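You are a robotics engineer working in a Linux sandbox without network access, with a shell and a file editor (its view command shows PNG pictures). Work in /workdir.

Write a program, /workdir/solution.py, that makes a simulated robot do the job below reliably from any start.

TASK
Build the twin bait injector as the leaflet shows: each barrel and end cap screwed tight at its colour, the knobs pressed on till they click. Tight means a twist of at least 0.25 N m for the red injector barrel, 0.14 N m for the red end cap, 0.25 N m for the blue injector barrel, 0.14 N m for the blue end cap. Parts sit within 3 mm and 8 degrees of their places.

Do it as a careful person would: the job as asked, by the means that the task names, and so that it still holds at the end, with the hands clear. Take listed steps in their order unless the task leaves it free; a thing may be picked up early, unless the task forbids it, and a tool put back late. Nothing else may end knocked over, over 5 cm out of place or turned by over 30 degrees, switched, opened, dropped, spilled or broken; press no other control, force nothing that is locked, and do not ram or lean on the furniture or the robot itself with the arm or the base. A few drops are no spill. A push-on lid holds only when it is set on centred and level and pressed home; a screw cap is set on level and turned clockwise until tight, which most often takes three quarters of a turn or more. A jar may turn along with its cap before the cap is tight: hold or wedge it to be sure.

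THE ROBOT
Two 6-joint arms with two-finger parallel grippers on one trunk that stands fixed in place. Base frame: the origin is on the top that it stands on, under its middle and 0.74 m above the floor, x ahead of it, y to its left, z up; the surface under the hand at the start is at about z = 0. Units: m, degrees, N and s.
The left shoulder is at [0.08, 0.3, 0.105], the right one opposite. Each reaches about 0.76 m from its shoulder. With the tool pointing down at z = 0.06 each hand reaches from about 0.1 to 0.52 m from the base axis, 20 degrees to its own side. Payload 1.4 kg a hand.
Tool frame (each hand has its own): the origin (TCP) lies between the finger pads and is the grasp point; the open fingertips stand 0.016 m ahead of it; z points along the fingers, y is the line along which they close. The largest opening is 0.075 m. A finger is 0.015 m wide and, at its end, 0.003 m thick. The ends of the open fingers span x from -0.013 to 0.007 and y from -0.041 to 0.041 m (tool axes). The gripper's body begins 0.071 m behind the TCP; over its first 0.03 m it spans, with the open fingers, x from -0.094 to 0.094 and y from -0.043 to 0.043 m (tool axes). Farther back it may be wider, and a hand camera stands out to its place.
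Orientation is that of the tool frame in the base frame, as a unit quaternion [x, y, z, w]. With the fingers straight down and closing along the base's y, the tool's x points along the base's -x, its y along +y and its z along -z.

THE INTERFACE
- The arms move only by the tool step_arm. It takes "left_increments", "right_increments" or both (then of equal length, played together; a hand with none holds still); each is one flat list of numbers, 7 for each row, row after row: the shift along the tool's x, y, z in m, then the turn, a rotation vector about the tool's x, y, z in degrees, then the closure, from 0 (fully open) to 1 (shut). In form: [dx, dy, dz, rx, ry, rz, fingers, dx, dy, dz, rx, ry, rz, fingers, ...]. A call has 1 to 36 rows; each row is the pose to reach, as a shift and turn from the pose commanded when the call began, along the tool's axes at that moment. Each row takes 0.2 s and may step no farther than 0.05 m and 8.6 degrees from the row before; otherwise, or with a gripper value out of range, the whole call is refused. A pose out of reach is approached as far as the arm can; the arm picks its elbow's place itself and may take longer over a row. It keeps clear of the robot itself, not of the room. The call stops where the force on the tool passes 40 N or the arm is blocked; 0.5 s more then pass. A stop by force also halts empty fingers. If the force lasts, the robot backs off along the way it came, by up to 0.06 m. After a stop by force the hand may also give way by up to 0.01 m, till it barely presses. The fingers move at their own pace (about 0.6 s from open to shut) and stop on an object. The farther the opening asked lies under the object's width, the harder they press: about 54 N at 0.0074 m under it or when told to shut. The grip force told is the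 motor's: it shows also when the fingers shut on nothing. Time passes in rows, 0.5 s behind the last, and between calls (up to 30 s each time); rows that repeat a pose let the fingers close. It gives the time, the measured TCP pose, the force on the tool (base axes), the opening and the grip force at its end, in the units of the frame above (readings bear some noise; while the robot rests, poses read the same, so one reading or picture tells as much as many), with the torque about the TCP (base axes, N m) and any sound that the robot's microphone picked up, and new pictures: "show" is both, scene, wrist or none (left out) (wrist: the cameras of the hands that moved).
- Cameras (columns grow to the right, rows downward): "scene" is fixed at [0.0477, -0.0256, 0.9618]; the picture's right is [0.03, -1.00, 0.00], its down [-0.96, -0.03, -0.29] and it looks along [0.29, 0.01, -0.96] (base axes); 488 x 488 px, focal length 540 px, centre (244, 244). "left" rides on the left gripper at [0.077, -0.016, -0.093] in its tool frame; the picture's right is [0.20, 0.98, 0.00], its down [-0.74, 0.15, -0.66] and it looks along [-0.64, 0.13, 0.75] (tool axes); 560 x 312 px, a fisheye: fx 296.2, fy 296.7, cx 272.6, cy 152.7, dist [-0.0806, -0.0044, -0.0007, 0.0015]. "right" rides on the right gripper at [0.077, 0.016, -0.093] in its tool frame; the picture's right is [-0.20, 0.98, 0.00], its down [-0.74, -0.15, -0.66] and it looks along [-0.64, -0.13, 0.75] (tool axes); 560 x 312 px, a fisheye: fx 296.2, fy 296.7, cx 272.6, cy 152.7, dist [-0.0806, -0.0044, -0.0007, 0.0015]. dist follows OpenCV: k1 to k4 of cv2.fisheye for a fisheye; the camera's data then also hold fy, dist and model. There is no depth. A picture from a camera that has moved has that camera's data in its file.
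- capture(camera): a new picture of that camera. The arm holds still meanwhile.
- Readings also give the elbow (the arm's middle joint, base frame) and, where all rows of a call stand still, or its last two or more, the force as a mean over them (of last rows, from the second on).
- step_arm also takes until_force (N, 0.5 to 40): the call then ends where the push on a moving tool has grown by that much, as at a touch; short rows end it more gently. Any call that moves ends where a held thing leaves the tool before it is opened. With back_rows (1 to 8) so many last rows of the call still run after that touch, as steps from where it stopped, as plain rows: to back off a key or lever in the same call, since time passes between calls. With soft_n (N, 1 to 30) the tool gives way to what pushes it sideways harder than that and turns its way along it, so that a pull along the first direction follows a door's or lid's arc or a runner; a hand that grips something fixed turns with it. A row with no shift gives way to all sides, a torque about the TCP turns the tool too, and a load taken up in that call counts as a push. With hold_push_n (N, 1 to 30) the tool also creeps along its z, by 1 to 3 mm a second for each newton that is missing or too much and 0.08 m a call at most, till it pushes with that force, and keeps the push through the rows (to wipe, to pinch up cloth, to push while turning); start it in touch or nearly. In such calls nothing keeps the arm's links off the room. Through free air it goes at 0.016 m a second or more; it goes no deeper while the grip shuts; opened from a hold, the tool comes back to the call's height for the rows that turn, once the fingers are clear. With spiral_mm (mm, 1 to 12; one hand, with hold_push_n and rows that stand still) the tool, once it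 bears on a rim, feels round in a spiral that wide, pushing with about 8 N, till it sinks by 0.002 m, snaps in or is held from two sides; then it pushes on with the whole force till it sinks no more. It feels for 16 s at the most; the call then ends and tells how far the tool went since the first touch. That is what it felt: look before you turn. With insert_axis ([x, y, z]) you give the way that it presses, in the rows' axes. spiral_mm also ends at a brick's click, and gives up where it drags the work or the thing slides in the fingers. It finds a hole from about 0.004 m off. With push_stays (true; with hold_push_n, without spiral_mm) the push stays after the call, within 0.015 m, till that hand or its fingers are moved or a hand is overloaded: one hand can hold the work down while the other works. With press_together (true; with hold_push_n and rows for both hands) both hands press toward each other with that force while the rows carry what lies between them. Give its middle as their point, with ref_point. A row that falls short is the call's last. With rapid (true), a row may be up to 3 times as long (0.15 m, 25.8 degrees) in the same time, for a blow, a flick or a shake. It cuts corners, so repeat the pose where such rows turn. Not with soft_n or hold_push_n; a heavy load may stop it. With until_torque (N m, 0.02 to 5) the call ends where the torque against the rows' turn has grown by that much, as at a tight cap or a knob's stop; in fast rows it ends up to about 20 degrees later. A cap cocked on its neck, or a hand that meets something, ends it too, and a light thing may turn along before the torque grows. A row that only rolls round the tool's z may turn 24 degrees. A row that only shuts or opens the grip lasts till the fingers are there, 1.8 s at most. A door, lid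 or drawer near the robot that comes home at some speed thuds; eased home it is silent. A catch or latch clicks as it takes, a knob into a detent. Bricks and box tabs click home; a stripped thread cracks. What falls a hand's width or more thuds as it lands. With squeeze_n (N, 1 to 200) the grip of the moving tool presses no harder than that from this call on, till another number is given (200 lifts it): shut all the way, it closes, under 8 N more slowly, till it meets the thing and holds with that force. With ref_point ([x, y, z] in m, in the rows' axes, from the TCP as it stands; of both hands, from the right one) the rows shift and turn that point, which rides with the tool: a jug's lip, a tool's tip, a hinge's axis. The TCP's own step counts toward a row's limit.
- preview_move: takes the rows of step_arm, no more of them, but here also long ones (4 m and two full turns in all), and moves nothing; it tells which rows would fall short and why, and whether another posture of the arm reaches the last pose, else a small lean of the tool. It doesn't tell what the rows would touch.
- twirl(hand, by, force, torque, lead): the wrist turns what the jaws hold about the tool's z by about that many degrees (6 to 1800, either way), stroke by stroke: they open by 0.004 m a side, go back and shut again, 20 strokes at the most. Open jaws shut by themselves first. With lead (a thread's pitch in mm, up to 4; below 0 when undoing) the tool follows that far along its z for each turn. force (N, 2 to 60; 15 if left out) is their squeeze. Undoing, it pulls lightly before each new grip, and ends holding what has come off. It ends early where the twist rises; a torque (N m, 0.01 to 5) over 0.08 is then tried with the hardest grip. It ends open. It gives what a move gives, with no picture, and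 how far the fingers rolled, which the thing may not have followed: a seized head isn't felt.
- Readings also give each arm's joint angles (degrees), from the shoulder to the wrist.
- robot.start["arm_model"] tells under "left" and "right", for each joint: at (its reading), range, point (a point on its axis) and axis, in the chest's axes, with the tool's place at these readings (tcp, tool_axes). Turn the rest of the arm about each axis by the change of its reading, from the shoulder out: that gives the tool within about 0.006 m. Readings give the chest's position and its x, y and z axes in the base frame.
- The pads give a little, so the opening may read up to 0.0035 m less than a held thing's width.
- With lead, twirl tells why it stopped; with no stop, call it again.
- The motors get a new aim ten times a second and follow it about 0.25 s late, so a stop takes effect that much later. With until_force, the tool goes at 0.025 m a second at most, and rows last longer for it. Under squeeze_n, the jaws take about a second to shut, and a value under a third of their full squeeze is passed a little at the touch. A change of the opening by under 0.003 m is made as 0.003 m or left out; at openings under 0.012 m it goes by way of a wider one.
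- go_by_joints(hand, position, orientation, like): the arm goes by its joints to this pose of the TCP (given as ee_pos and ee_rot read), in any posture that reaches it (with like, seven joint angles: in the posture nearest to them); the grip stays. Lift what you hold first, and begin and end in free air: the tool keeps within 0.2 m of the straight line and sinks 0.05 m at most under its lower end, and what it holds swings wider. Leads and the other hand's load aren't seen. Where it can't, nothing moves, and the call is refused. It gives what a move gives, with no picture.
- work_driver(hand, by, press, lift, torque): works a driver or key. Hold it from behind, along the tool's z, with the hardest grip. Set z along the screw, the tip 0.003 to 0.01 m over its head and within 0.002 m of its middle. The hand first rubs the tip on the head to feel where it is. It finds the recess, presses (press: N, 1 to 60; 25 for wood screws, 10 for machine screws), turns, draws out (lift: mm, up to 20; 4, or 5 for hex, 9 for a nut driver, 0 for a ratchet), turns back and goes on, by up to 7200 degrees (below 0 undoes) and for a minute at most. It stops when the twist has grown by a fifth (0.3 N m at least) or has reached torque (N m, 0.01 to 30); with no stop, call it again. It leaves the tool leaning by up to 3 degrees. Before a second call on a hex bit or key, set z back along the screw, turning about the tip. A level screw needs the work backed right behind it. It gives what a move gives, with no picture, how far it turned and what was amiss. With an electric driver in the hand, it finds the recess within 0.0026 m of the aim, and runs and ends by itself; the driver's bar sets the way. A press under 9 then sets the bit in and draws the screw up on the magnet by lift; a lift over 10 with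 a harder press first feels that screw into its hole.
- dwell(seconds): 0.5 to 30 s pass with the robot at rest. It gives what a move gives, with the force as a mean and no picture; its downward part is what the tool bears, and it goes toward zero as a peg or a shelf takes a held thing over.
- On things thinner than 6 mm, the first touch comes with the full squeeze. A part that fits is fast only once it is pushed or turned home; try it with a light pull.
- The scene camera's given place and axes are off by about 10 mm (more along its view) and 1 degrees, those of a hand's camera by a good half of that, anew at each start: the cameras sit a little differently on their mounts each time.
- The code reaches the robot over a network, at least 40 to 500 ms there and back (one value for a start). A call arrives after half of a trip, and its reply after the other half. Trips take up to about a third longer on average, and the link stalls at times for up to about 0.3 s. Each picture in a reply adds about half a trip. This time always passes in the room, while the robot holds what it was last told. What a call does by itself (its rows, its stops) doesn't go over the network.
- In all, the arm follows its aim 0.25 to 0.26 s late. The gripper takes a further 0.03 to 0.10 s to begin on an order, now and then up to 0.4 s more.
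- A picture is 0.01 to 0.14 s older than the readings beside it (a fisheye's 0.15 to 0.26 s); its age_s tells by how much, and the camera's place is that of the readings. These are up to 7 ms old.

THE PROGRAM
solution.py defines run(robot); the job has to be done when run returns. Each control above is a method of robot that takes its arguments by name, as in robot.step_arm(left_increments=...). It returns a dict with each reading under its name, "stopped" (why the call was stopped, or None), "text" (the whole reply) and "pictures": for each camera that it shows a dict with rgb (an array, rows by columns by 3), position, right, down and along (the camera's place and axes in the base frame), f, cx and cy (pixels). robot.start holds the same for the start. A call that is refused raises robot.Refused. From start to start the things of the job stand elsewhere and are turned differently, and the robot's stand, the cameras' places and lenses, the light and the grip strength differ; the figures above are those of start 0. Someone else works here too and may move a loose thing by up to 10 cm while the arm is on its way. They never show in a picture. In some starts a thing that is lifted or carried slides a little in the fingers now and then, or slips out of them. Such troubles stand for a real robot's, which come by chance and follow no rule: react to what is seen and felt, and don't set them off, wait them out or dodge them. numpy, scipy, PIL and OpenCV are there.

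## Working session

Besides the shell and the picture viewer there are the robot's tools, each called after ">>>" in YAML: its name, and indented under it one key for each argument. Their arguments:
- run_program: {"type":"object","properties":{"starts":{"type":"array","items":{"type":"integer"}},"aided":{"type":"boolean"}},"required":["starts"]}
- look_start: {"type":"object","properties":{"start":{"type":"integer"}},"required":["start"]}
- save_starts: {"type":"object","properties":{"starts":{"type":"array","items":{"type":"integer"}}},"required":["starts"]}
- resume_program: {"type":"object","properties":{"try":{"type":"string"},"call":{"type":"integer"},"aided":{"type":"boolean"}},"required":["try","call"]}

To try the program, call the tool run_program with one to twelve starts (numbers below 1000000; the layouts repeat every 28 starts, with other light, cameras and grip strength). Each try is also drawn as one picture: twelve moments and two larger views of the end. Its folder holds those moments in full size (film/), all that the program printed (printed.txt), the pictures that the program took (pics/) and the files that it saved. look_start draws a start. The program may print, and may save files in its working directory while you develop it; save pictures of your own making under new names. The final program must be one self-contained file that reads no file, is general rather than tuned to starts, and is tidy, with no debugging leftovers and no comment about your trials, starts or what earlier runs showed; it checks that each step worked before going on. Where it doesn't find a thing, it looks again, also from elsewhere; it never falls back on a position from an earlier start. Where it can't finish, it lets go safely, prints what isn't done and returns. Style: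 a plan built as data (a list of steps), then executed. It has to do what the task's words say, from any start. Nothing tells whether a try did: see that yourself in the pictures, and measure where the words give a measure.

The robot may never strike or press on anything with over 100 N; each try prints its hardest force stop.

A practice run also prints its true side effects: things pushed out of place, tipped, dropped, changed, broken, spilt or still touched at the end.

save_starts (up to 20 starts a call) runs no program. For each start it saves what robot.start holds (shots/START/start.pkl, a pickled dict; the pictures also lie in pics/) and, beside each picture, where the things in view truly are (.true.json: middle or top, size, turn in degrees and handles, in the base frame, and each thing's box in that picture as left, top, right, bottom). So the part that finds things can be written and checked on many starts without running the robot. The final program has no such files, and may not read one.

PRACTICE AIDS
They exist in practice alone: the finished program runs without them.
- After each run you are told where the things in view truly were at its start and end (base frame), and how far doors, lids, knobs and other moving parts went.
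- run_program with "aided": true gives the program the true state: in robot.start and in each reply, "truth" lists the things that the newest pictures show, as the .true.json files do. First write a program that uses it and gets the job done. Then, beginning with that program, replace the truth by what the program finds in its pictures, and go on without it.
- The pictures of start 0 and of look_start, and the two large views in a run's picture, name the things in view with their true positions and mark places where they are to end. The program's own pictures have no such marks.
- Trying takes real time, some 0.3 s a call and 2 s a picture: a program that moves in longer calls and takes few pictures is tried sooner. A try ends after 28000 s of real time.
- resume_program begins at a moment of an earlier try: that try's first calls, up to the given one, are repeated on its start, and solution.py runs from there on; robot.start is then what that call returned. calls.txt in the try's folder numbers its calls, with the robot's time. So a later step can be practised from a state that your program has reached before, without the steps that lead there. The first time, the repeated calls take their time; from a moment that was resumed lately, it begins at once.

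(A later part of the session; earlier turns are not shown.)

>>> run_program:
  starts: [169,170,171,172,173,174,175,176,177,178,179,180]

```text
start 169: the program ran to its end; ended at 2320 s after 942 calls; force stops 0; side effects: none; picture: runs/076_start169/film.png
truly, at the start (base frame, m): blending block middle [0.33, 0.043, 0.024], turned -82.0 degrees; nozzle insert middle [0.24, 0.418, 0.01], turned 76.0 degrees; seal ring middle [0.321, 0.368, 0.023], turned -90.0 degrees; plunger rod middle [0.444, 0.292, 0.067], turned -90.0 degrees; barrel brace middle [0.264, 0.33, 0.024], turned -90.0 degrees; nozzle insert middle [0.234, -0.094, 0.01], turned 145.0 degrees; seal ring middle [0.301, -0.236, 0.023], turned -92.0 degrees; plunger rod middle [0.427, -0.165, 0.067], turned -92.0 degrees; link bar middle [0.246, -0.195, 0.024], turned -92.0 degrees; red injector barrel middle [0.528, 0.374, 0.019], turned -13.0 degrees; red end cap middle [0.374, 0.411, 0.018], turned 81.0 degrees; push knob middle [0.428, 0.23, 0.011], turned 169.0 degrees; blue injector barrel middle [0.42, -0.34, 0.019], turned -103.0 degrees; blue end cap middle [0.362, -0.238, 0.02], turned -92.0 degrees; push knob middle [0.351, -0.148, 0.023], turned 4.0 degrees; injector parts board middle [0.356, 0.33, 0.012], turned -90.0 degrees
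truly, at the end (base frame, m): blending block middle [0.22, 0.039, 0.024], turned -90.0 degrees; seal ring middle [0.219, 0.074, 0.036], turned -169.0 degrees; plunger rod middle [0.22, 0.074, 0.112], turned -145.0 degrees; barrel brace middle [0.219, 0.04, 0.084], turned 90.0 degrees; seal ring middle [0.22, 0.005, 0.036], turned -72.0 degrees; plunger rod middle [0.219, 0.006, 0.112], turned -54.0 degrees; link bar middle [0.219, 0.039, 0.153], turned -90.0 degrees; red injector barrel middle [0.22, 0.073, 0.08], turned -86.0 degrees; red end cap middle [0.22, 0.073, 0.121], turned -62.0 degrees; push knob middle [0.219, 0.006, 0.168], turned -173.0 degrees; blue injector barrel middle [0.22, 0.005, 0.08], turned -73.0 degrees; blue end cap middle [0.22, 0.005, 0.121], turned -42.0 degrees; push knob middle [0.22, 0.073, 0.168], turned 100.0 degrees; injector parts board middle [0.356, 0.33, 0.012], turned -90.0 degrees; blue t-shirt middle [0.354, 0.587, 0.03], its own corners (two of the hem, then the upper outer ends) [[0.388, 0.7, 0.003], [0.296, 0.592, 0.002], [0.311, 0.578, 0.014], [0.429, 0.626, 0.001]], the middle of its top edge [0.325, 0.524, 0.005], 19% lying open; injector parts board middle [0.338, -0.199, 0.012], turned -92.0 degrees
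The injector is built.

start 170: the program ran to its end; ended at 2114 s after 867 calls; force stops 0; side effects: none; picture: runs/076_start170/film.png
truly, at the start (base frame, m): blending block middle [0.319, -0.122, 0.024], turned 10.0 degrees; nozzle insert middle [0.358, 0.115, 0.022], turned -108.0 degrees; seal ring middle [0.279, 0.164, 0.023], turned -90.0 degrees; plunger rod middle [0.402, 0.088, 0.067], turned -90.0 degrees; barrel brace middle [0.222, 0.126, 0.024], turned -90.0 degrees; nozzle insert middle [0.419, -0.281, 0.01], turned 161.0 degrees; seal ring middle [0.238, -0.423, 0.023], turned -84.0 degrees; plunger rod middle [0.352, -0.334, 0.067], turned -84.0 degrees; link bar middle [0.178, -0.392, 0.024], turned -84.0 degrees; red injector barrel middle [0.402, 0.164, 0.055], turned -90.0 degrees; red end cap middle [0.34, 0.164, 0.02], turned -90.0 degrees; push knob middle [0.356, 0.04, 0.012], turned 179.0 degrees; blue injector barrel middle [0.361, -0.409, 0.055], turned -84.0 degrees; blue end cap middle [0.273, -0.482, 0.008], turned 45.0 degrees; push knob middle [0.307, -0.377, 0.023], turned -165.0 degrees; blue t-shirt middle [0.304, 0.387, 0.03], its own corners (two of the hem, then the upper outer ends) [[0.338, 0.5, 0.003], [0.246, 0.392, 0.002], [0.261, 0.378, 0.014], [0.379, 0.426, 0.001]], the middle of its top edge [0.275, 0.324, 0.005], 19% lying open
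truly, at the end (base frame, m): blending block middle [0.213, -0.053, 0.024], turned -92.0 degrees; seal ring middle [0.215, -0.019, 0.036], turned -129.0 degrees; plunger rod middle [0.215, -0.019, 0.112], turned -127.0 degrees; barrel brace middle [0.213, -0.053, 0.084], turned -91.0 degrees; seal ring middle [0.213, -0.087, 0.036], turned 8.0 degrees; plunger rod middle [0.213, -0.088, 0.112], turned -28.0 degrees; link bar middle [0.213, -0.054, 0.153], turned 89.0 degrees; red injector barrel middle [0.214, -0.019, 0.08], turned 135.0 degrees; red end cap middle [0.214, -0.019, 0.121], turned -130.0 degrees; push knob middle [0.215, -0.019, 0.168], turned 127.0 degrees; blue injector barrel middle [0.213, -0.087, 0.08], turned -59.0 degrees; blue end cap middle [0.213, -0.087, 0.121], turned 168.0 degrees; push knob middle [0.213, -0.088, 0.168], turned -163.0 degrees; blue t-shirt middle [0.304, 0.387, 0.03], its own corners (two of the hem, then the upper outer ends) [[0.338, 0.5, 0.003], [0.246, 0.392, 0.002], [0.261, 0.378, 0.014], [0.379, 0.426, 0.001]], the middle of its top edge [0.275, 0.324, 0.005], 19% lying open; injector parts board middle [0.269, -0.381, 0.012], turned -84.0 degrees; leaflet middle [0.547, -0.197, 0.133], turned -84.0 degrees
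The injector is built.

start 171: the program ran to its end; ended at 2513 s after 1055 calls; force stops 0; side effects: none; picture: runs/076_start171/film.png
truly, at the start (base frame, m): blending block middle [0.407, 0.041, 0.024], turned -171.0 degrees; nozzle insert middle [0.25, 0.194, 0.01], turned -20.0 degrees; seal ring middle [0.267, 0.366, 0.023], turned -118.0 degrees; plunger rod middle [0.341, 0.241, 0.067], turned -118.0 degrees; barrel brace middle [0.199, 0.358, 0.024], turned -118.0 degrees; nozzle insert middle [0.516, -0.22, 0.01], turned 118.0 degrees; seal ring middle [0.321, -0.269, 0.023], turned -77.0 degrees; plunger rod middle [0.424, -0.168, 0.067], turned -77.0 degrees; link bar middle [0.257, -0.244, 0.024], turned -77.0 degrees; red injector barrel middle [0.498, 0.235, 0.019], turned 149.0 degrees; red end cap middle [0.321, 0.337, 0.02], turned -118.0 degrees; push knob middle [0.249, 0.312, 0.023], turned 124.0 degrees; blue injector barrel middle [0.436, -0.328, 0.019], turned -100.0 degrees; blue end cap middle [0.38, -0.256, 0.02], turned -77.0 degrees; push knob middle [0.345, -0.212, 0.023], turned -110.0 degrees; injector parts board middle [0.347, -0.224, 0.012], turned -77.0 degrees
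truly, at the end (base frame, m): blending block middle [0.197, 0.001, 0.024], turned -90.0 degrees; plunger rod middle [0.197, 0.035, 0.112], turned -162.0 degrees; barrel brace middle [0.197, 0.002, 0.084], turned 90.0 degrees; plunger rod middle [0.197, -0.033, 0.112], turned -40.0 degrees; link bar middle [0.196, 0.001, 0.153], turned -90.0 degrees; red end cap middle [0.197, 0.035, 0.121], turned -180.0 degrees; push knob middle [0.197, 0.035, 0.168], turned 11.0 degrees; blue injector barrel middle [0.197, -0.033, 0.08], turned 136.0 degrees; blue end cap middle [0.197, -0.033, 0.121], turned -23.0 degrees; push knob middle [0.197, -0.033, 0.168], turned -65.0 degrees; blue t-shirt middle [0.354, 0.587, 0.03], its own corners (two of the hem, then the upper outer ends) [[0.388, 0.7, 0.003], [0.296, 0.592, 0.002], [0.311, 0.579, 0.014], [0.429, 0.626, 0.001]], the middle of its top edge [0.325, 0.524, 0.005], 19% lying open; injector parts board middle [0.281, 0.316, 0.012], turned -118.0 degrees; injector parts board middle [0.347, -0.224, 0.012], turned -77.0 degrees; leaflet middle [0.618, 0.064, 0.133], turned -92.0 degrees
The injector is built.

start 172: the program ran to its end; ended at 2781 s after 1022 calls; force stops 0; side effects: none; picture: runs/076_start172/film.png
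truly, at the start (base frame, m): blending block middle [0.336, -0.161, 0.024], turned -97.0 degrees; nozzle insert middle [0.352, 0.136, 0.022], turned -166.0 degrees; seal ring middle [0.311, 0.165, 0.023], turned -91.0 degrees; plunger rod middle [0.432, 0.087, 0.067], turned -91.0 degrees; barrel brace middle [0.253, 0.129, 0.024], turned -91.0 degrees; nozzle insert middle [0.321, -0.286, 0.01], turned -151.0 degrees; seal ring middle [0.339, -0.463, 0.023], turned -80.0 degrees; plunger rod middle [0.447, -0.367, 0.067], turned -80.0 degrees; link bar middle [0.276, -0.436, 0.024], turned -80.0 degrees; red injector barrel middle [0.424, 0.254, 0.019], turned 49.0 degrees; red end cap middle [0.322, 0.226, 0.008], turned -58.0 degrees; push knob middle [0.4, 0.14, 0.023], turned -169.0 degrees; blue injector barrel middle [0.46, -0.442, 0.055], turned -80.0 degrees; blue end cap middle [0.399, -0.452, 0.02], turned -80.0 degrees; push knob middle [0.369, -0.393, 0.023], turned 55.0 degrees; blue t-shirt middle [0.354, 0.387, 0.03], its own corners (two of the hem, then the upper outer ends) [[0.388, 0.5, 0.003], [0.296, 0.392, 0.002], [0.311, 0.378, 0.014], [0.429, 0.426, 0.001]], the middle of its top edge [0.325, 0.324, 0.005], 19% lying open
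truly, at the end (base frame, m): blending block middle [0.205, -0.041, 0.024], turned -91.0 degrees; seal ring middle [0.205, -0.008, 0.036], turned -120.0 degrees; plunger rod middle [0.206, -0.007, 0.112], turned -130.0 degrees; barrel brace middle [0.205, -0.04, 0.084], turned -91.0 degrees; seal ring middle [0.204, -0.075, 0.036], turned -2.0 degrees; plunger rod middle [0.204, -0.075, 0.112], turned -21.0 degrees; link bar middle [0.204, -0.041, 0.153], turned 89.0 degrees; red injector barrel middle [0.205, -0.007, 0.08], turned -27.0 degrees; red end cap middle [0.205, -0.007, 0.121], turned 171.0 degrees; push knob middle [0.206, -0.007, 0.168], turned 136.0 degrees; blue injector barrel middle [0.204, -0.075, 0.08], turned 130.0 degrees; blue end cap middle [0.204, -0.075, 0.121], turned 0.0 degrees; push knob middle [0.204, -0.075, 0.168], turned 83.0 degrees; blue t-shirt middle [0.354, 0.387, 0.03], its own corners (two of the hem, then the upper outer ends) [[0.388, 0.5, 0.003], [0.296, 0.392, 0.002], [0.311, 0.378, 0.014], [0.429, 0.426, 0.001]], the middle of its top edge [0.325, 0.324, 0.005], 19% lying open; injector parts board middle [0.367, -0.419, 0.012], turned -80.0 degrees; leaflet middle [0.617, -0.196, 0.133], turned -93.0 degrees
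fit rod at blue: the rod at blue does not sit in its place
The injector is built.

start 173: the program ran to its end; ended at 3732 s after 1698 calls; force stops 0; side effects: none; picture: runs/076_start173/film.png
truly, at the start (base frame, m): blending block middle [0.39, 0.124, 0.024], turned -84.0 degrees; nozzle insert middle [0.401, 0.348, 0.021], turned 122.0 degrees; seal ring middle [0.303, 0.361, 0.023], turned -87.0 degrees; plunger rod middle [0.429, 0.291, 0.067], turned -87.0 degrees; barrel brace middle [0.248, 0.321, 0.024], turned -87.0 degrees; nozzle insert middle [0.348, -0.183, 0.022], turned 177.0 degrees; seal ring middle [0.281, -0.194, 0.023], turned -97.0 degrees; plunger rod middle [0.412, -0.133, 0.067], turned -97.0 degrees; link bar middle [0.229, -0.149, 0.024], turned -97.0 degrees; red injector barrel middle [0.411, 0.43, 0.023], turned 42.0 degrees; red end cap middle [0.364, 0.364, 0.02], turned -87.0 degrees; push knob middle [0.293, 0.19, 0.012], turned 122.0 degrees; blue injector barrel middle [0.403, -0.208, 0.055], turned -97.0 degrees; blue end cap middle [0.347, -0.264, 0.008], turned -11.0 degrees; push knob middle [0.347, -0.044, 0.011], turned -76.0 degrees; injector parts board middle [0.34, 0.325, 0.012], turned -87.0 degrees
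truly, at the end (base frame, m): blending block middle [0.203, 0.034, 0.024], turned -91.0 degrees; nozzle insert middle [0.401, 0.348, 0.021], turned 122.0 degrees; seal ring middle [0.303, 0.361, 0.023], turned -87.0 degrees; plunger rod middle [0.429, 0.291, 0.067], turned -87.0 degrees; barrel brace middle [0.248, 0.321, 0.024], turned -87.0 degrees; nozzle insert middle [0.348, -0.183, 0.022], turned 177.0 degrees; seal ring middle [0.281, -0.194, 0.023], turned -97.0 degrees; plunger rod middle [0.412, -0.133, 0.067], turned -97.0 degrees; link bar middle [0.229, -0.149, 0.024], turned -97.0 degrees; red injector barrel middle [0.411, 0.43, 0.023], turned 42.0 degrees; red end cap middle [0.364, 0.364, 0.02], turned -87.0 degrees; push knob middle [0.293, 0.19, 0.012], turned 122.0 degrees; blue injector barrel middle [0.403, -0.208, 0.055], turned -97.0 degrees; blue end cap middle [0.347, -0.264, 0.008], turned -11.0 degrees; push knob middle [0.347, -0.044, 0.011], turned -76.0 degrees; injector parts board middle [0.34, 0.325, 0.012], turned -87.0 degrees
fit insert at red: the insert at red was not found
fit insert at red: the insert at red was not found
fit insert at red: the insert at red was not found
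fit insert at red: the insert at red was not found
fit insert at red: the insert at red was not found
fit insert at red: the insert at red was not found
Not done: fit insert at red; fit insert at blue; fit ring at red; fit ring at blue; fit red barrel; screw red barrel; fit blue barrel; screw blue barrel; fit brace; fit rod at red; fit rod at blue; fit red cap; screw red cap; fit blue cap; screw blue cap; fit link; fit knob at red; fit knob at blue; clear hands

start 174: the program ran to its end; ended at 2604 s after 1015 calls; force stops 0; side effects: none; picture: runs/076_start174/film.png
truly, at the start (base frame, m): blending block middle [0.405, 0.052, 0.024], turned 142.0 degrees; nozzle insert middle [0.334, 0.314, 0.022], turned 174.0 degrees; seal ring middle [0.321, 0.366, 0.023], turned -85.0 degrees; plunger rod middle [0.45, 0.3, 0.067], turned -85.0 degrees; barrel brace middle [0.267, 0.323, 0.024], turned -85.0 degrees; nozzle insert middle [0.227, -0.094, 0.01], turned 87.0 degrees; seal ring middle [0.28, -0.267, 0.023], turned -86.0 degrees; plunger rod middle [0.397, -0.183, 0.067], turned -86.0 degrees; link bar middle [0.22, -0.233, 0.024], turned -86.0 degrees; red injector barrel middle [0.501, 0.499, 0.019], turned -101.0 degrees; red end cap middle [0.382, 0.37, 0.02], turned -85.0 degrees; push knob middle [0.385, 0.211, 0.011], turned -96.0 degrees; blue injector barrel middle [0.412, -0.293, 0.031], turned 165.0 degrees; blue end cap middle [0.341, -0.263, 0.02], turned -86.0 degrees; push knob middle [0.423, -0.086, 0.011], turned 34.0 degrees; injector parts board middle [0.359, 0.331, 0.012], turned -85.0 degrees
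truly, at the end (base frame, m): blending block middle [0.205, 0.042, 0.024], turned 91.0 degrees; red injector barrel middle [0.205, 0.008, 0.08], turned 30.0 degrees; injector parts board middle [0.359, 0.33, 0.012], turned -85.0 degrees; blue t-shirt middle [0.354, 0.587, 0.03], its own corners (two of the hem, then the upper outer ends) [[0.388, 0.7, 0.003], [0.296, 0.592, 0.002], [0.311, 0.579, 0.014], [0.429, 0.626, 0.001]], the middle of its top edge [0.325, 0.524, 0.005], 19% lying open; injector parts board middle [0.312, -0.227, 0.012], turned -86.0 degrees; leaflet middle [0.623, 0.102, 0.133], turned -89.0 degrees
The injector is built.

start 175: the program ran to its end; ended at 2095 s after 928 calls; force stops 0; side effects: none; picture: runs/076_start175/film.png
truly, at the start (base frame, m): blending block middle [0.375, -0.001, 0.024], turned -172.0 degrees; nozzle insert middle [0.334, 0.216, 0.022], turned 136.0 degrees; seal ring middle [0.332, 0.263, 0.023], turned -93.0 degrees; plunger rod middle [0.451, 0.181, 0.067], turned -93.0 degrees; barrel brace middle [0.273, 0.229, 0.024], turned -93.0 degrees; nozzle insert middle [0.334, -0.392, 0.01], turned -157.0 degrees; seal ring middle [0.278, -0.303, 0.023], turned -94.0 degrees; plunger rod middle [0.406, -0.235, 0.067], turned -94.0 degrees; link bar middle [0.224, -0.261, 0.024], turned -94.0 degrees; red injector barrel middle [0.455, 0.327, 0.023], turned 29.0 degrees; red end cap middle [0.32, 0.322, 0.008], turned -18.0 degrees; push knob middle [0.393, 0.148, 0.023], turned -105.0 degrees; blue injector barrel middle [0.401, -0.311, 0.055], turned -94.0 degrees; blue end cap middle [0.339, -0.307, 0.02], turned -94.0 degrees; push knob middle [0.313, -0.174, 0.012], turned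 16.0 degrees; injector parts board middle [0.365, 0.223, 0.012], turned -93.0 degrees
truly, at the end (base frame, m): blending block middle [0.217, 0.004, 0.024], turned -90.0 degrees; seal ring middle [0.218, 0.037, 0.036], turned -133.0 degrees; plunger rod middle [0.217, 0.038, 0.112], turned -137.0 degrees; barrel brace middle [0.218, 0.004, 0.084], turned -90.0 degrees; seal ring middle [0.217, -0.03, 0.036], turned -107.0 degrees; plunger rod middle [0.217, -0.03, 0.112], turned -43.0 degrees; link bar middle [0.217, 0.004, 0.153], turned -90.0 degrees; red injector barrel middle [0.217, 0.038, 0.08], turned 145.0 degrees; red end cap middle [0.217, 0.038, 0.121], turned -156.0 degrees; push knob middle [0.217, 0.038, 0.168], turned -137.0 degrees; blue injector barrel middle [0.217, -0.03, 0.08], turned -88.0 degrees; blue end cap middle [0.217, -0.03, 0.121], turned -25.0 degrees; push knob middle [0.217, -0.03, 0.168], turned 58.0 degrees; blue t-shirt middle [0.354, 0.487, 0.03], its own corners (two of the hem, then the upper outer ends) [[0.388, 0.6, 0.003], [0.296, 0.492, 0.002], [0.311, 0.478, 0.014], [0.429, 0.526, 0.001]], the middle of its top edge [0.325, 0.424, 0.005], 19% lying open; injector parts board middle [0.315, -0.267, 0.012], turned -94.0 degrees; injector parts board middle [0.365, 0.223, 0.012], turned -93.0 degrees
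The injector is built.

start 176: the program ran to its end; ended at 2448 s after 1003 calls; force stops 0; side effects: none; picture: runs/076_start176/film.png
truly, at the start (base frame, m): blending block middle [0.368, 0.07, 0.024], turned -19.0 degrees; nozzle insert middle [0.342, 0.268, 0.022], turned -40.0 degrees; seal ring middle [0.318, 0.352, 0.023], turned -92.0 degrees; plunger rod middle [0.438, 0.272, 0.067], turned -92.0 degrees; barrel brace middle [0.259, 0.316, 0.024], turned -92.0 degrees; nozzle insert middle [0.35, -0.07, 0.01], turned 152.0 degrees; seal ring middle [0.321, -0.228, 0.023], turned -90.0 degrees; plunger rod middle [0.444, -0.152, 0.067], turned -90.0 degrees; link bar middle [0.264, -0.19, 0.024], turned -90.0 degrees; red injector barrel middle [0.441, 0.348, 0.055], turned -92.0 degrees; red end cap middle [0.379, 0.35, 0.02], turned -92.0 degrees; push knob middle [0.34, 0.226, 0.011], turned -155.0 degrees; blue injector barrel middle [0.397, -0.297, 0.019], turned -125.0 degrees; blue end cap middle [0.382, -0.228, 0.02], turned -90.0 degrees; push knob middle [0.375, -0.089, 0.011], turned 89.0 degrees; injector parts board middle [0.351, 0.313, 0.012], turned -92.0 degrees
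truly, at the end (base frame, m): blending block middle [0.218, 0.021, 0.024], turned -90.0 degrees; seal ring middle [0.218, 0.056, 0.036], turned -170.0 degrees; plunger rod middle [0.218, 0.056, 0.112], turned -141.0 degrees; barrel brace middle [0.217, 0.022, 0.084], turned 90.0 degrees; seal ring middle [0.218, -0.012, 0.036], turned -1.0 degrees; plunger rod middle [0.217, -0.013, 0.112], turned -43.0 degrees; link bar middle [0.218, 0.022, 0.153], turned -91.0 degrees; red injector barrel middle [0.218, 0.055, 0.08], turned -170.0 degrees; red end cap middle [0.218, 0.055, 0.121], turned -147.0 degrees; push knob middle [0.218, 0.056, 0.168], turned -125.0 degrees; blue injector barrel middle [0.217, -0.013, 0.08], turned 77.0 degrees; blue end cap middle [0.217, -0.013, 0.121], turned -26.0 degrees; push knob middle [0.217, -0.013, 0.168], turned 74.0 degrees; injector parts board middle [0.351, 0.313, 0.012], turned -92.0 degrees; blue t-shirt middle [0.354, 0.587, 0.03], its own corners (two of the hem, then the upper outer ends) [[0.388, 0.7, 0.003], [0.296, 0.592, 0.002], [0.311, 0.578, 0.014], [0.429, 0.626, 0.001]], the middle of its top edge [0.325, 0.524, 0.005], 19% lying open; injector parts board middle [0.356, -0.19, 0.012], turned -90.0 degrees
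fit insert at red: the insert at red was not gripped
The injector is built.

start 177: the program ran to its end; ended at 2742 s after 1052 calls; force stops 0; side effects: none; picture: runs/076_start177/film.png
truly, at the start (base frame, m): blending block middle [0.416, -0.012, 0.024], turned 91.0 degrees; nozzle insert middle [0.372, 0.325, 0.01], turned -131.0 degrees; seal ring middle [0.321, 0.268, 0.023], turned -90.0 degrees; plunger rod middle [0.444, 0.192, 0.067], turned -90.0 degrees; barrel brace middle [0.264, 0.23, 0.024], turned -90.0 degrees; nozzle insert middle [0.384, -0.264, 0.022], turned 57.0 degrees; seal ring middle [0.344, -0.313, 0.023], turned -92.0 degrees; plunger rod middle [0.47, -0.242, 0.067], turned -92.0 degrees; link bar middle [0.289, -0.272, 0.024], turned -92.0 degrees; red injector barrel middle [0.597, 0.292, 0.019], turned 174.0 degrees; red end cap middle [0.413, 0.25, 0.02], turned -43.0 degrees; push knob middle [0.343, 0.135, 0.011], turned -104.0 degrees; blue injector barrel middle [0.606, -0.424, 0.019], turned -17.0 degrees; blue end cap middle [0.337, -0.374, 0.008], turned -110.0 degrees; push knob middle [0.361, -0.185, 0.011], turned -102.0 degrees; injector parts board middle [0.381, -0.276, 0.012], turned -92.0 degrees
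truly, at the end (base frame, m): blending block middle [0.201, 0.004, 0.024], turned 90.0 degrees; barrel brace middle [0.201, 0.005, 0.084], turned -90.0 degrees; seal ring middle [0.201, 0.038, 0.036], turned -16.0 degrees; plunger rod middle [0.201, 0.038, 0.112], turned -31.0 degrees; link bar middle [0.201, 0.004, 0.153], turned -90.0 degrees; red injector barrel middle [0.202, -0.03, 0.08], turned -135.0 degrees; red end cap middle [0.202, -0.03, 0.121], turned -95.0 degrees; push knob middle [0.202, -0.03, 0.168], turned -83.0 degrees; blue injector barrel middle [0.201, 0.038, 0.08], turned 95.0 degrees; blue end cap middle [0.201, 0.038, 0.121], turned 57.0 degrees; push knob middle [0.201, 0.038, 0.168], turned -121.0 degrees; blue t-shirt middle [0.354, 0.487, 0.03], its own corners (two of the hem, then the upper outer ends) [[0.388, 0.6, 0.003], [0.296, 0.492, 0.002], [0.311, 0.478, 0.014], [0.429, 0.526, 0.001]], the middle of its top edge [0.325, 0.424, 0.005], 19% lying open; injector parts board middle [0.381, -0.276, 0.012], turned -92.0 degrees; injector parts board middle [0.356, 0.23, 0.012], turned -90.0 degrees
The injector is built.

start 178: the program ran to its end; ended at 2288 s after 943 calls; force stops 0; side effects: none; picture: runs/076_start178/film.png
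truly, at the start (base frame, m): blending block middle [0.387, 0.015, 0.024], turned 149.0 degrees; nozzle insert middle [0.244, 0.126, 0.01], turned 132.0 degrees; seal ring middle [0.351, 0.318, 0.023], turned -94.0 degrees; plunger rod middle [0.469, 0.234, 0.067], turned -94.0 degrees; barrel brace middle [0.291, 0.284, 0.024], turned -94.0 degrees; nozzle insert middle [0.274, -0.232, 0.022], turned -13.0 degrees; seal ring middle [0.259, -0.342, 0.023], turned -86.0 degrees; plunger rod middle [0.377, -0.258, 0.067], turned -86.0 degrees; link bar middle [0.2, -0.307, 0.024], turned -86.0 degrees; red injector barrel middle [0.474, 0.31, 0.055], turned -94.0 degrees; red end cap middle [0.412, 0.314, 0.02], turned -94.0 degrees; push knob middle [0.415, 0.188, 0.011], turned 116.0 degrees; blue injector barrel middle [0.418, -0.498, 0.019], turned -99.0 degrees; blue end cap middle [0.32, -0.338, 0.02], turned -86.0 degrees; push knob middle [0.392, -0.187, 0.011], turned -75.0 degrees; injector parts board middle [0.383, 0.278, 0.012], turned -94.0 degrees
truly, at the end (base frame, m): blending block middle [0.213, -0.014, 0.024], turned -91.0 degrees; seal ring middle [0.214, 0.021, 0.036], turned -155.0 degrees; plunger rod middle [0.213, 0.02, 0.112], turned -142.0 degrees; barrel brace middle [0.213, -0.013, 0.084], turned -91.0 degrees; seal ring middle [0.212, -0.047, 0.036], turned 26.0 degrees; plunger rod middle [0.212, -0.047, 0.112], turned -36.0 degrees; link bar middle [0.212, -0.014, 0.153], turned -91.0 degrees; red injector barrel middle [0.213, 0.02, 0.08], turned 165.0 degrees; red end cap middle [0.213, 0.02, 0.121], turned -151.0 degrees; push knob middle [0.213, 0.02, 0.168], turned 145.0 degrees; blue injector barrel middle [0.212, -0.048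, 0.08], turned 32.0 degrees; blue end cap middle [0.212, -0.048, 0.121], turned -8.0 degrees; push knob middle [0.212, -0.047, 0.168], turned -67.0 degrees; blue t-shirt middle [0.354, 0.487, 0.03], its own corners (two of the hem, then the upper outer ends) [[0.388, 0.6, 0.003], [0.296, 0.492, 0.002], [0.311, 0.478, 0.014], [0.429, 0.526, 0.001]], the middle of its top edge [0.325, 0.424, 0.005], 19% lying open; injector parts board middle [0.383, 0.278, 0.012], turned -94.0 degrees; injector parts board middle [0.292, -0.301, 0.012], turned -86.0 degrees
The injector is built.

start 179: the program ran to its end; ended at 2213 s after 906 calls; force stops 0; side effects: none; picture: runs/076_start179/film.png
truly, at the start (base frame, m): blending block middle [0.294, 0.01, 0.024], turned -134.0 degrees; nozzle insert middle [0.461, 0.17, 0.01], turned 137.0 degrees; seal ring middle [0.326, 0.282, 0.023], turned -83.0 degrees; plunger rod middle [0.457, 0.222, 0.067], turned -83.0 degrees; barrel brace middle [0.274, 0.238, 0.024], turned -83.0 degrees; nozzle insert middle [0.306, -0.382, 0.01], turned 121.0 degrees; seal ring middle [0.347, -0.296, 0.023], turned -96.0 degrees; plunger rod middle [0.477, -0.233, 0.067], turned -96.0 degrees; link bar middle [0.294, -0.253, 0.024], turned -96.0 degrees; red injector barrel middle [0.572, 0.316, 0.019], turned -166.0 degrees; red end cap middle [0.386, 0.29, 0.02], turned -83.0 degrees; push knob middle [0.363, 0.132, 0.011], turned -5.0 degrees; blue injector barrel middle [0.469, -0.308, 0.055], turned -96.0 degrees; blue end cap middle [0.408, -0.302, 0.02], turned -96.0 degrees; push knob middle [0.408, -0.19, 0.023], turned 82.0 degrees; injector parts board middle [0.365, 0.249, 0.012], turned -83.0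 degrees
truly, at the end (base frame, m): blending block middle [0.215, -0.001, 0.024], turned -89.0 degrees; seal ring middle [0.215, 0.033, 0.036], turned -99.0 degrees; plunger rod middle [0.215, 0.032, 0.112], turned -132.0 degrees; barrel brace middle [0.215, -0.001, 0.084], turned -89.0 degrees; seal ring middle [0.215, -0.035, 0.036], turned -4.0 degrees; plunger rod middle [0.215, -0.036, 0.112], turned -45.0 degrees; link bar middle [0.215, -0.002, 0.153], turned -89.0 degrees; red injector barrel middle [0.215, 0.033, 0.08], turned 19.0 degrees; red end cap middle [0.215, 0.033, 0.121], turned -127.0 degrees; push knob middle [0.215, 0.033, 0.168], turned -33.0 degrees; blue injector barrel middle [0.215, -0.035, 0.08], turned -114.0 degrees; blue end cap middle [0.215, -0.035, 0.121], turned -29.0 degrees; push knob middle [0.215, -0.036, 0.168], turned 106.0 degrees; blue t-shirt middle [0.354, 0.487, 0.03], its own corners (two of the hem, then the upper outer ends) [[0.388, 0.6, 0.003], [0.296, 0.492, 0.002], [0.311, 0.478, 0.014], [0.429, 0.526, 0.001]], the middle of its top edge [0.325, 0.424, 0.005], 19% lying open; injector parts board middle [0.385, -0.262, 0.012], turned -96.0 degrees; injector parts board middle [0.365, 0.248, 0.012], turned -83.0 degrees
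The injector is built.

start 180: the program ran to its end; ended at 2771 s after 1160 calls; force stops 0; side effects: none; picture: runs/076_start180/film.png
truly, at the start (base frame, m): blending block middle [0.29, 0.018, 0.024], turned 92.0 degrees; nozzle insert middle [0.256, 0.137, 0.008], turned -164.0 degrees; seal ring middle [0.313, 0.266, 0.023], turned -88.0 degrees; plunger rod middle [0.439, 0.195, 0.067], turned -88.0 degrees; barrel brace middle [0.257, 0.226, 0.024], turned -88.0 degrees; nozzle insert middle [0.393, -0.42, 0.008], turned -174.0 degrees; seal ring middle [0.333, -0.311, 0.023], turned -97.0 degrees; plunger rod middle [0.465, -0.251, 0.067], turned -97.0 degrees; link bar middle [0.282, -0.266, 0.024], turned -97.0 degrees; red injector barrel middle [0.449, 0.3, 0.031], turned -138.0 degrees; red end cap middle [0.391, 0.317, 0.016], turned -99.0 degrees; push knob middle [0.355, 0.168, 0.023], turned 146.0 degrees; blue injector barrel middle [0.455, -0.327, 0.055], turned -97.0 degrees; blue end cap middle [0.394, -0.319, 0.02], turned -97.0 degrees; push knob middle [0.338, -0.2, 0.023], turned 142.0 degrees; injector parts board middle [0.373, -0.278, 0.012], turned -97.0 degrees
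truly, at the end (base frame, m): blending block middle [0.213, -0.01, 0.024], turned 91.0 degrees; seal ring middle [0.214, -0.045, 0.036], turned -130.0 degrees; plunger rod middle [0.214, -0.044, 0.112], turned -140.0 degrees; barrel brace middle [0.213, -0.01, 0.084], turned -89.0 degrees; seal ring middle [0.213, 0.023, 0.036], turned -175.0 degrees; plunger rod middle [0.213, 0.024, 0.112], turned -42.0 degrees; link bar middle [0.213, -0.011, 0.153], turned -89.0 degrees; red injector barrel middle [0.214, -0.044, 0.08], turned -126.0 degrees; red end cap middle [0.214, -0.044, 0.121], turned 105.0 degrees; push knob middle [0.214, -0.044, 0.168], turned 68.0 degrees; blue injector barrel middle [0.213, 0.024, 0.08], turned 128.0 degrees; blue end cap middle [0.213, 0.024, 0.121], turned -31.0 degrees; push knob middle [0.213, 0.024, 0.168], turned 148.0 degrees; blue t-shirt middle [0.354, 0.487, 0.03], its own corners (two of the hem, then the upper outer ends) [[0.388, 0.6, 0.003], [0.296, 0.492, 0.002], [0.311, 0.479, 0.014], [0.429, 0.526, 0.001]], the middle of its top edge [0.325, 0.424, 0.005], 19% lying open; injector parts board middle [0.373, -0.278, 0.012], turned -97.0 degrees; injector parts board middle [0.349, 0.229, 0.012], turned -88.0 degrees
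fit ring at blue: the ring at blue does not sit in its place
fit ring at blue: the right arm fell short
fit ring at blue: the right arm fell short
The injector is built.
```

```bash
cd /workdir; ls; ls runs | tail -15; cmp solution.py runs/076_start169/solution.py && echo same; ls runs/076_start174; cat runs/076_start174/printed.txt; cat runs/076_start173/printed.txt
```

```text
dev
pics
runs
shots
solution.py
src
start0
v
074_start165
074_start166
075_start145
076_start169
076_start170
076_start171
076_start172
076_start173
076_start174
076_start175
076_start176
076_start177
076_start178
076_start179
076_start180
same
calls.txt
film
film.png
pics
printed.txt
solution.py
The injector is built.
fit insert at red: the insert at red was not found
fit insert at red: the insert at red was not found
fit insert at red: the insert at red was not found
fit insert at red: the insert at red was not found
fit insert at red: the insert at red was not found
fit insert at red: the insert at red was not found
Not done: fit insert at red; fit insert at blue; fit ring at red; fit ring at blue; fit red barrel; screw red barrel; fit blue barrel; screw blue barrel; fit brace; fit rod at red; fit rod at blue; fit red cap; screw red cap; fit blue cap; screw blue cap; fit link; fit knob at red; fit knob at blue; clear hands
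```

View /workdir/runs/076_start174/film.png

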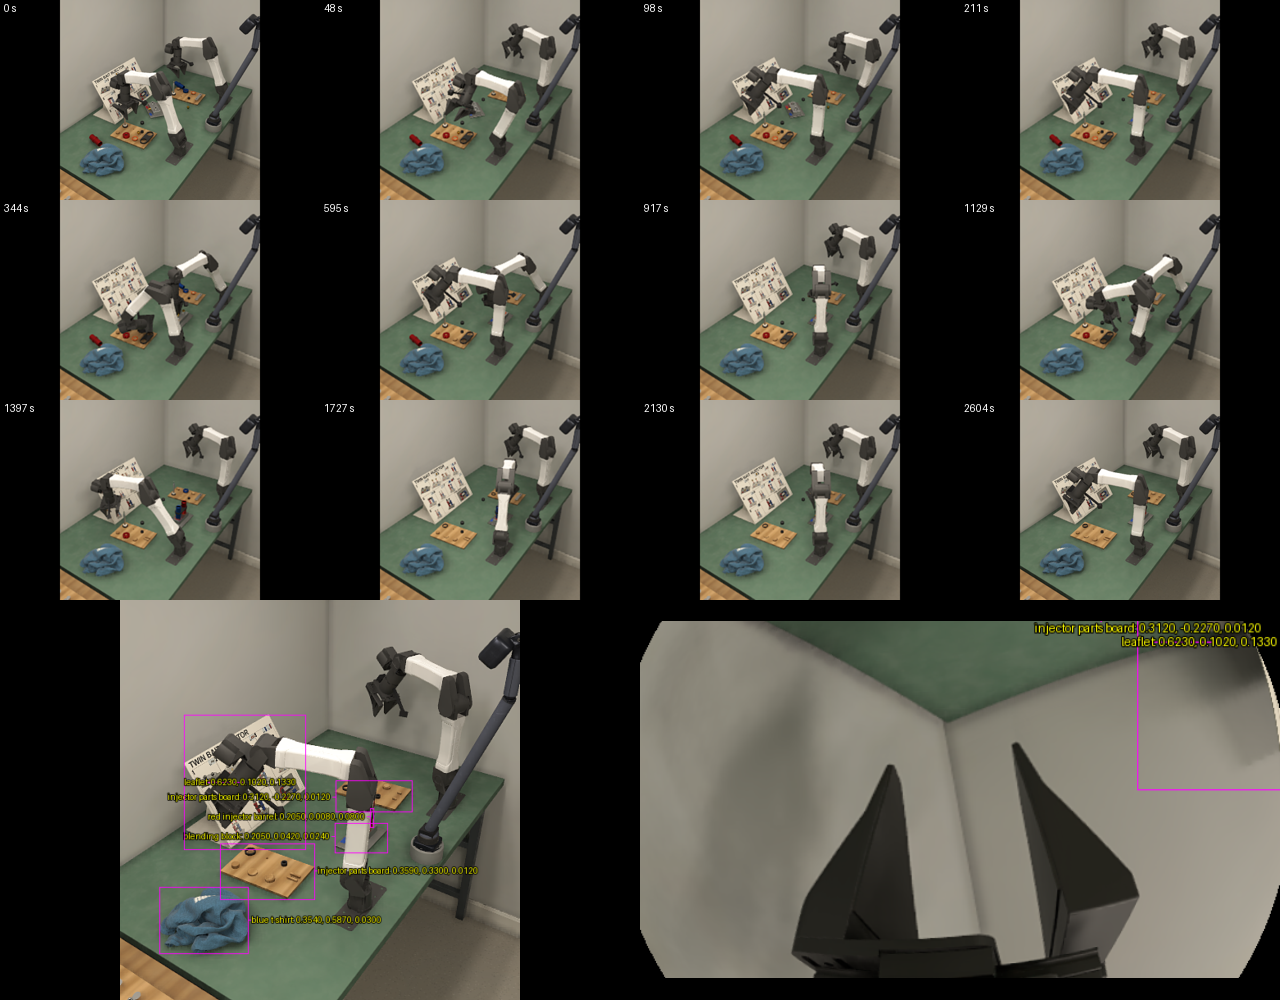

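View /workdir/runs/076_start173/film.png

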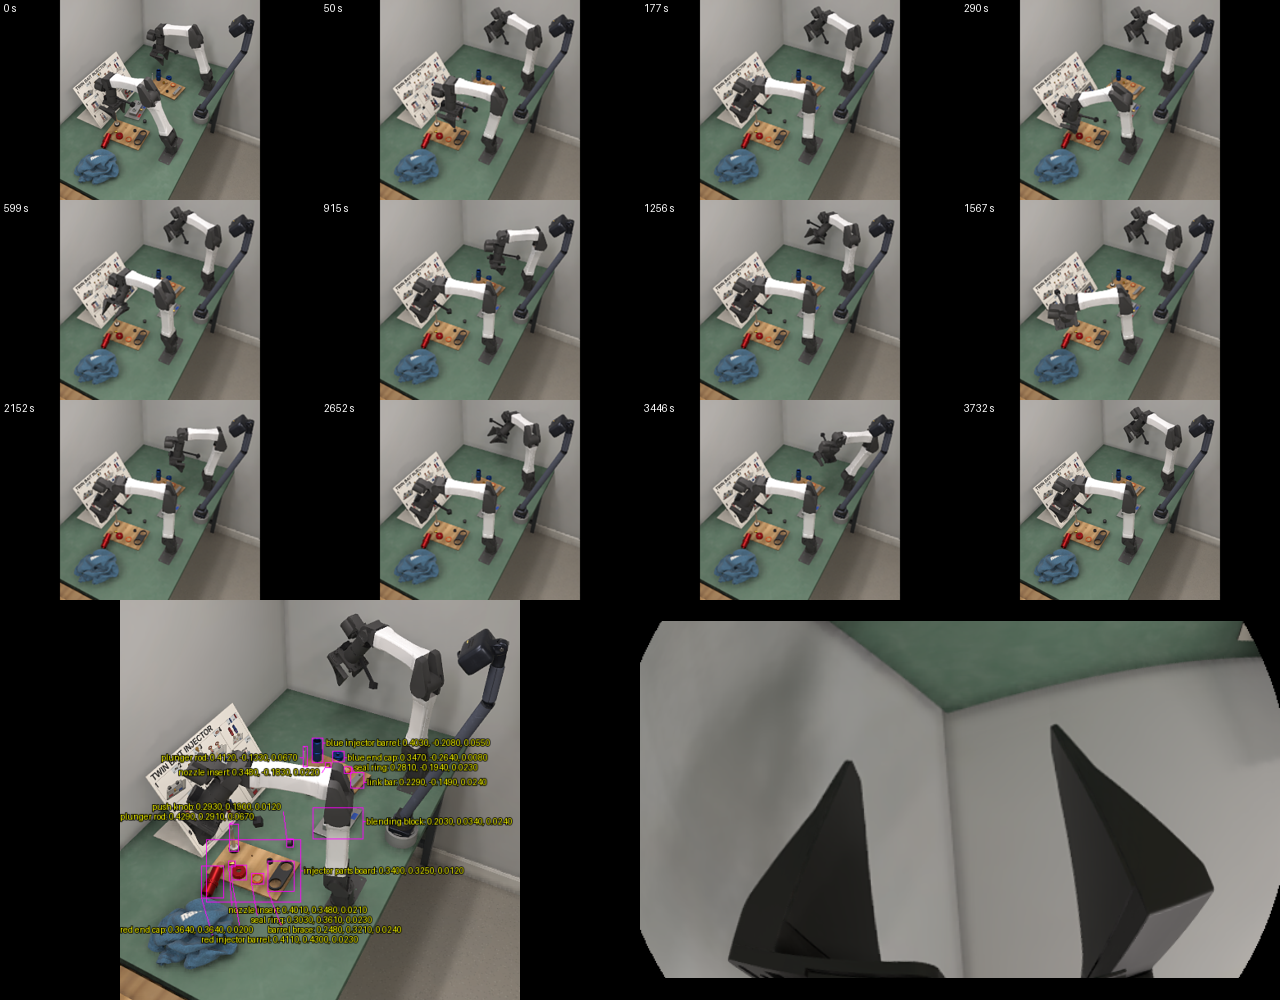

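```bash
cd /workdir; ls runs/076_start174/pics | tail -30; ls runs/076_start174/pics | wc -l; tail -15 runs/076_start174/calls.txt | cut -c1-200; ls runs/076_start173/pics | wc -l; ls runs/076_start173/pics | head -40; cat dev/crop.py; cat dev/rec.py
```

```text
946_left.json
946_left.png
949_right.json
949_right.png
950_left.json
950_left.png
959_right.json
959_right.png
960_left.json
960_left.png
964_left.json
964_left.png
966_left.json
966_left.png
968_left.json
968_left.png
974_left.json
974_left.png
977_left.json
977_left.png
983_left.json
983_left.png
986_left.json
986_left.png
988_left.json
988_left.png
994_left.json
994_left.png
997_left.json
997_left.png
522
1001 2577.2 s step_arm
1002 2579.5 s step_arm
1003 2581.7 s step_arm
1004 2582.9 s step_arm
1005 2584.6 s step_arm
1006 2586.2 s step_arm
1007 2587.9 s step_arm
1008 2589.5 s step_arm
1009 2590.9 s step_arm
1010 2594.0 s step_arm
1011 2594.3 s capture
1012 2594.8 s capture
1013 2597.0 s step_arm
1014 2599.1 s step_arm
1015 2603.4 s step_arm
1598
000_left.json
000_left.png
000_right.json
000_right.png
000_scene.json
000_scene.png
005_left.json
005_left.png
010_right.json
010_right.png
013_left.json
013_left.png
015_left.json
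015_left.png
018_left.json
018_left.png
020_left.json
020_left.png
023_left.json
023_left.png
025_left.json
025_left.png
028_left.json
028_left.png
030_left.json
030_left.png
033_left.json
033_left.png
036_left.json
036_left.png
040_right.json
040_right.png
042_right.json
042_right.png
045_right.json
045_right.png
047_right.json
047_right.png
050_right.json
050_right.png
# crop.py run n1,n2,.. x y z [half] [zoom]: crops of these shots about a base-frame point
exec(open('/workdir/dev/off.py').read())
ns=[int(v) for v in sys.argv[2].split(',')]; cal,S,D=load(sys.argv[1],lambda n:n in ns); P=np.array(sys.argv[3:6],float); h=int(sys.argv[6]) if len(sys.argv)>6 else 55; z=float(sys.argv[7]) if len(sys.argv)>7 else 3; ims=[]
for s in S:
    if s.n in ns:
        im=np.pad(np.clip(s.raw*s.gains,0,255).astype(np.uint8),((h,h),(h,h),(0,0))); c=np.clip(s.pixels(P).astype(int),0,[559,311])
        im=np.ascontiguousarray(cv2.resize(im[c[1]:c[1]+2*h,c[0]:c[0]+2*h],None,fx=z,fy=z,interpolation=cv2.INTER_CUBIC)); cv2.putText(im,'%d %s'%(s.n,s.name[0]),(5,18),0,.6,(255,255,0),2); ims.append(im)
k=min(len(ims),4); ims+=[ims[0]*0]*(-len(ims)%k)
cv2.imwrite('/workdir/v/a.png',np.vstack([np.hstack(ims[i:i+k]) for i in range(0,len(ims),k)])[...,::-1])


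# ---- development only: logging
import pickle, time, traceback
np.set_printoptions(precision=2, suppress=True, linewidth=200)
_logf = None
class TooLong(BaseException): pass
class Rec:
    def __init__(s, r): s.r, s.start, s.Refused, s.n, s.t, s.truth = r, r.start, r.Refused, 0, r.start['time'], {}
    def __getattr__(s, name):
        def call(**kw):
            if s.t > 4300: raise TooLong()
            o = getattr(s.r, name)(**kw); s.n += 1; s.t = o.get('time', s.t); s.last = o
            return o
        return call
REC = None; SHOTS = []
def log(*a):
    global _logf
    if _logf is None: _logf = open('log.txt', 'w')
    print('%4d %5.0f %4.0f' % (REC.n, REC.t, time.process_time()), *[np.round(x, 2) if isinstance(x, (float, np.floating)) else x for x in a], file=_logf, flush=True)
_picture = Arm.picture
def _pic(self):
    s = _picture(self); s.truth = REC.last.get('truth'); s.n = REC.n; s.tag = TAG[0]; SHOTS.append(s)
    for k in range(max(len(SHOTS) - 32, 0), len(SHOTS) - 22):
        if not isinstance(SHOTS[k], dict): SHOTS[k] = _light(SHOTS[k])
    for o in SHOTS[-22:-6]:
        if o not in BENCH[0].overview: o.layers = {}
    return s
def _light(s): return s if isinstance(s, dict) else {k: v for k, v in s.__dict__.items() if k not in ('layers', 'shares', 'raw', 'mask')}
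Arm.picture = _pic
TAG = ['']
def save_shots(bench, extra=None):
    L = [_light(s) for s in SHOTS]
    c = bench.calibration
    pickle.dump(dict(shots=L, cal=(c.state, c.covariance, c.known), fixed=[p for _, p in bench.fixed], extra=extra), open('shots.pkl', 'wb'))
import os, copyreg
def checkpoint(B, label):
    b = B.bench; c = b.calibration
    arms = {n: {k: (v.name if k == 'held' and v else v) for k, v in a.__dict__.items() if k not in ('robot', 'calibration', 'reply', 'mate')} for n, a in b.arms.items()}
    parts = {n: {k: v for k, v in p.__dict__.items() if k not in ('kind', 'seat', 'home')} for n, p in b.parts.items()}
    pickle.dump(dict(cal=(c.state, c.covariance, c.known), arms=arms, parts=parts, fixed=b.fixed[-1][1], clutter=b.clutter[::CELL, ::CELL].astype(np.float16), label=label), open('ck_%d.pkl' % REC.n, 'wb'))
    import resource; log('CHECKPOINT', REC.n, label, resource.getrusage(0).ru_maxrss // 1024)
def restore(B, run, n):
    import glob
    D = pickle.load(open(glob.glob('/workdir/runs/%s*/ck_%d.pkl' % (run, n))[0], 'rb')); b = B.bench; c = b.calibration; REC.n = n
    c.state, c.covariance, c.known = D['cal']; b.fixed = [(MAST, np.eye(4)), (LEAFLET, D['fixed'])]; b.clutter = D['clutter'].astype(np.float32); b.surveyed, b.sweeps = True, 2
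    if b.clutter.shape != tuple(EXTENT): b.clutter = np.kron(b.clutter, np.ones((CELL, CELL), np.float32))
    for k, d in D['parts'].items(): d.pop('guides', 0); b.parts[k].__dict__.update(d)
    for k, d in D['arms'].items():
        b.arms[k].__dict__.update(d); b.arms[k].held = b.parts[d['held']] if d['held'] else None
def truth_of(part):
    key = {'insert': 'insert', 'ring': 'seal', 'barrel': 'injector barrel', 'brace': 'brace', 'rod': 'plunger', 'cap': 'end cap', 'link': 'link bar', 'knob': 'knob'}[part.kind.name]
    L = [t for s in SHOTS[-2:] for t in s.truth or [] if key in t['name'] and 'size' in t]
    if not L or part.pose is None: return ''
    t = min(L, key=lambda t: norm(np.array(t['centre']) * 1000 - part.centre)); return 'T', [round(v * 1000) for v in t['centre']], t['tilt']
BENCH = [None]
_init = Bench.__init__
def _bi(self, robot): _init(self, robot); BENCH[0] = self
Bench.__init__ = _bi
_run = run
def run(robot):
    global REC
    REC = Rec(robot)
    try: _run(REC)
    except TooLong: log('TROUBLE too long')
    finally: save_shots(BENCH[0])
def go_on(robot, run, n, last=None):
    B, b = resumed(robot, run, n); import glob
    label = pickle.load(open(glob.glob('/workdir/runs/%s*/ck_%d.pkl' % (run, n))[0], 'rb'))['label']; T = [title(s) for s in PLAN]
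    try: log('undone', execute(PLAN[T.index(label) + 1:T.index(last) + 1 if last else None], B))
    finally: save_shots(b)
MOVES = []
_play = Arm.play
def _pl(self, aims, **o):
    q0, a0, t0 = self.q.copy(), self.aim.copy(), REC.t; _play(self, aims, **o)
    if self.reply.get('heard'): log('   heard', self.reply['heard'])
Arm.play = _pl
def save_moves(): pickle.dump(MOVES, open('moves.pkl', 'wb'))
def resumed(robot, run, n):
    global REC
    REC = Rec(robot); B = Builder(REC); restore(B, run, n)
    for a in B.bench.arms.values(): a.read(robot.start)
    return B, B.bench
def T(f, *x, **k):
    try: f(*x, **k); return True
    except Failure as e: log('   STOP', str(e)[:75])
```

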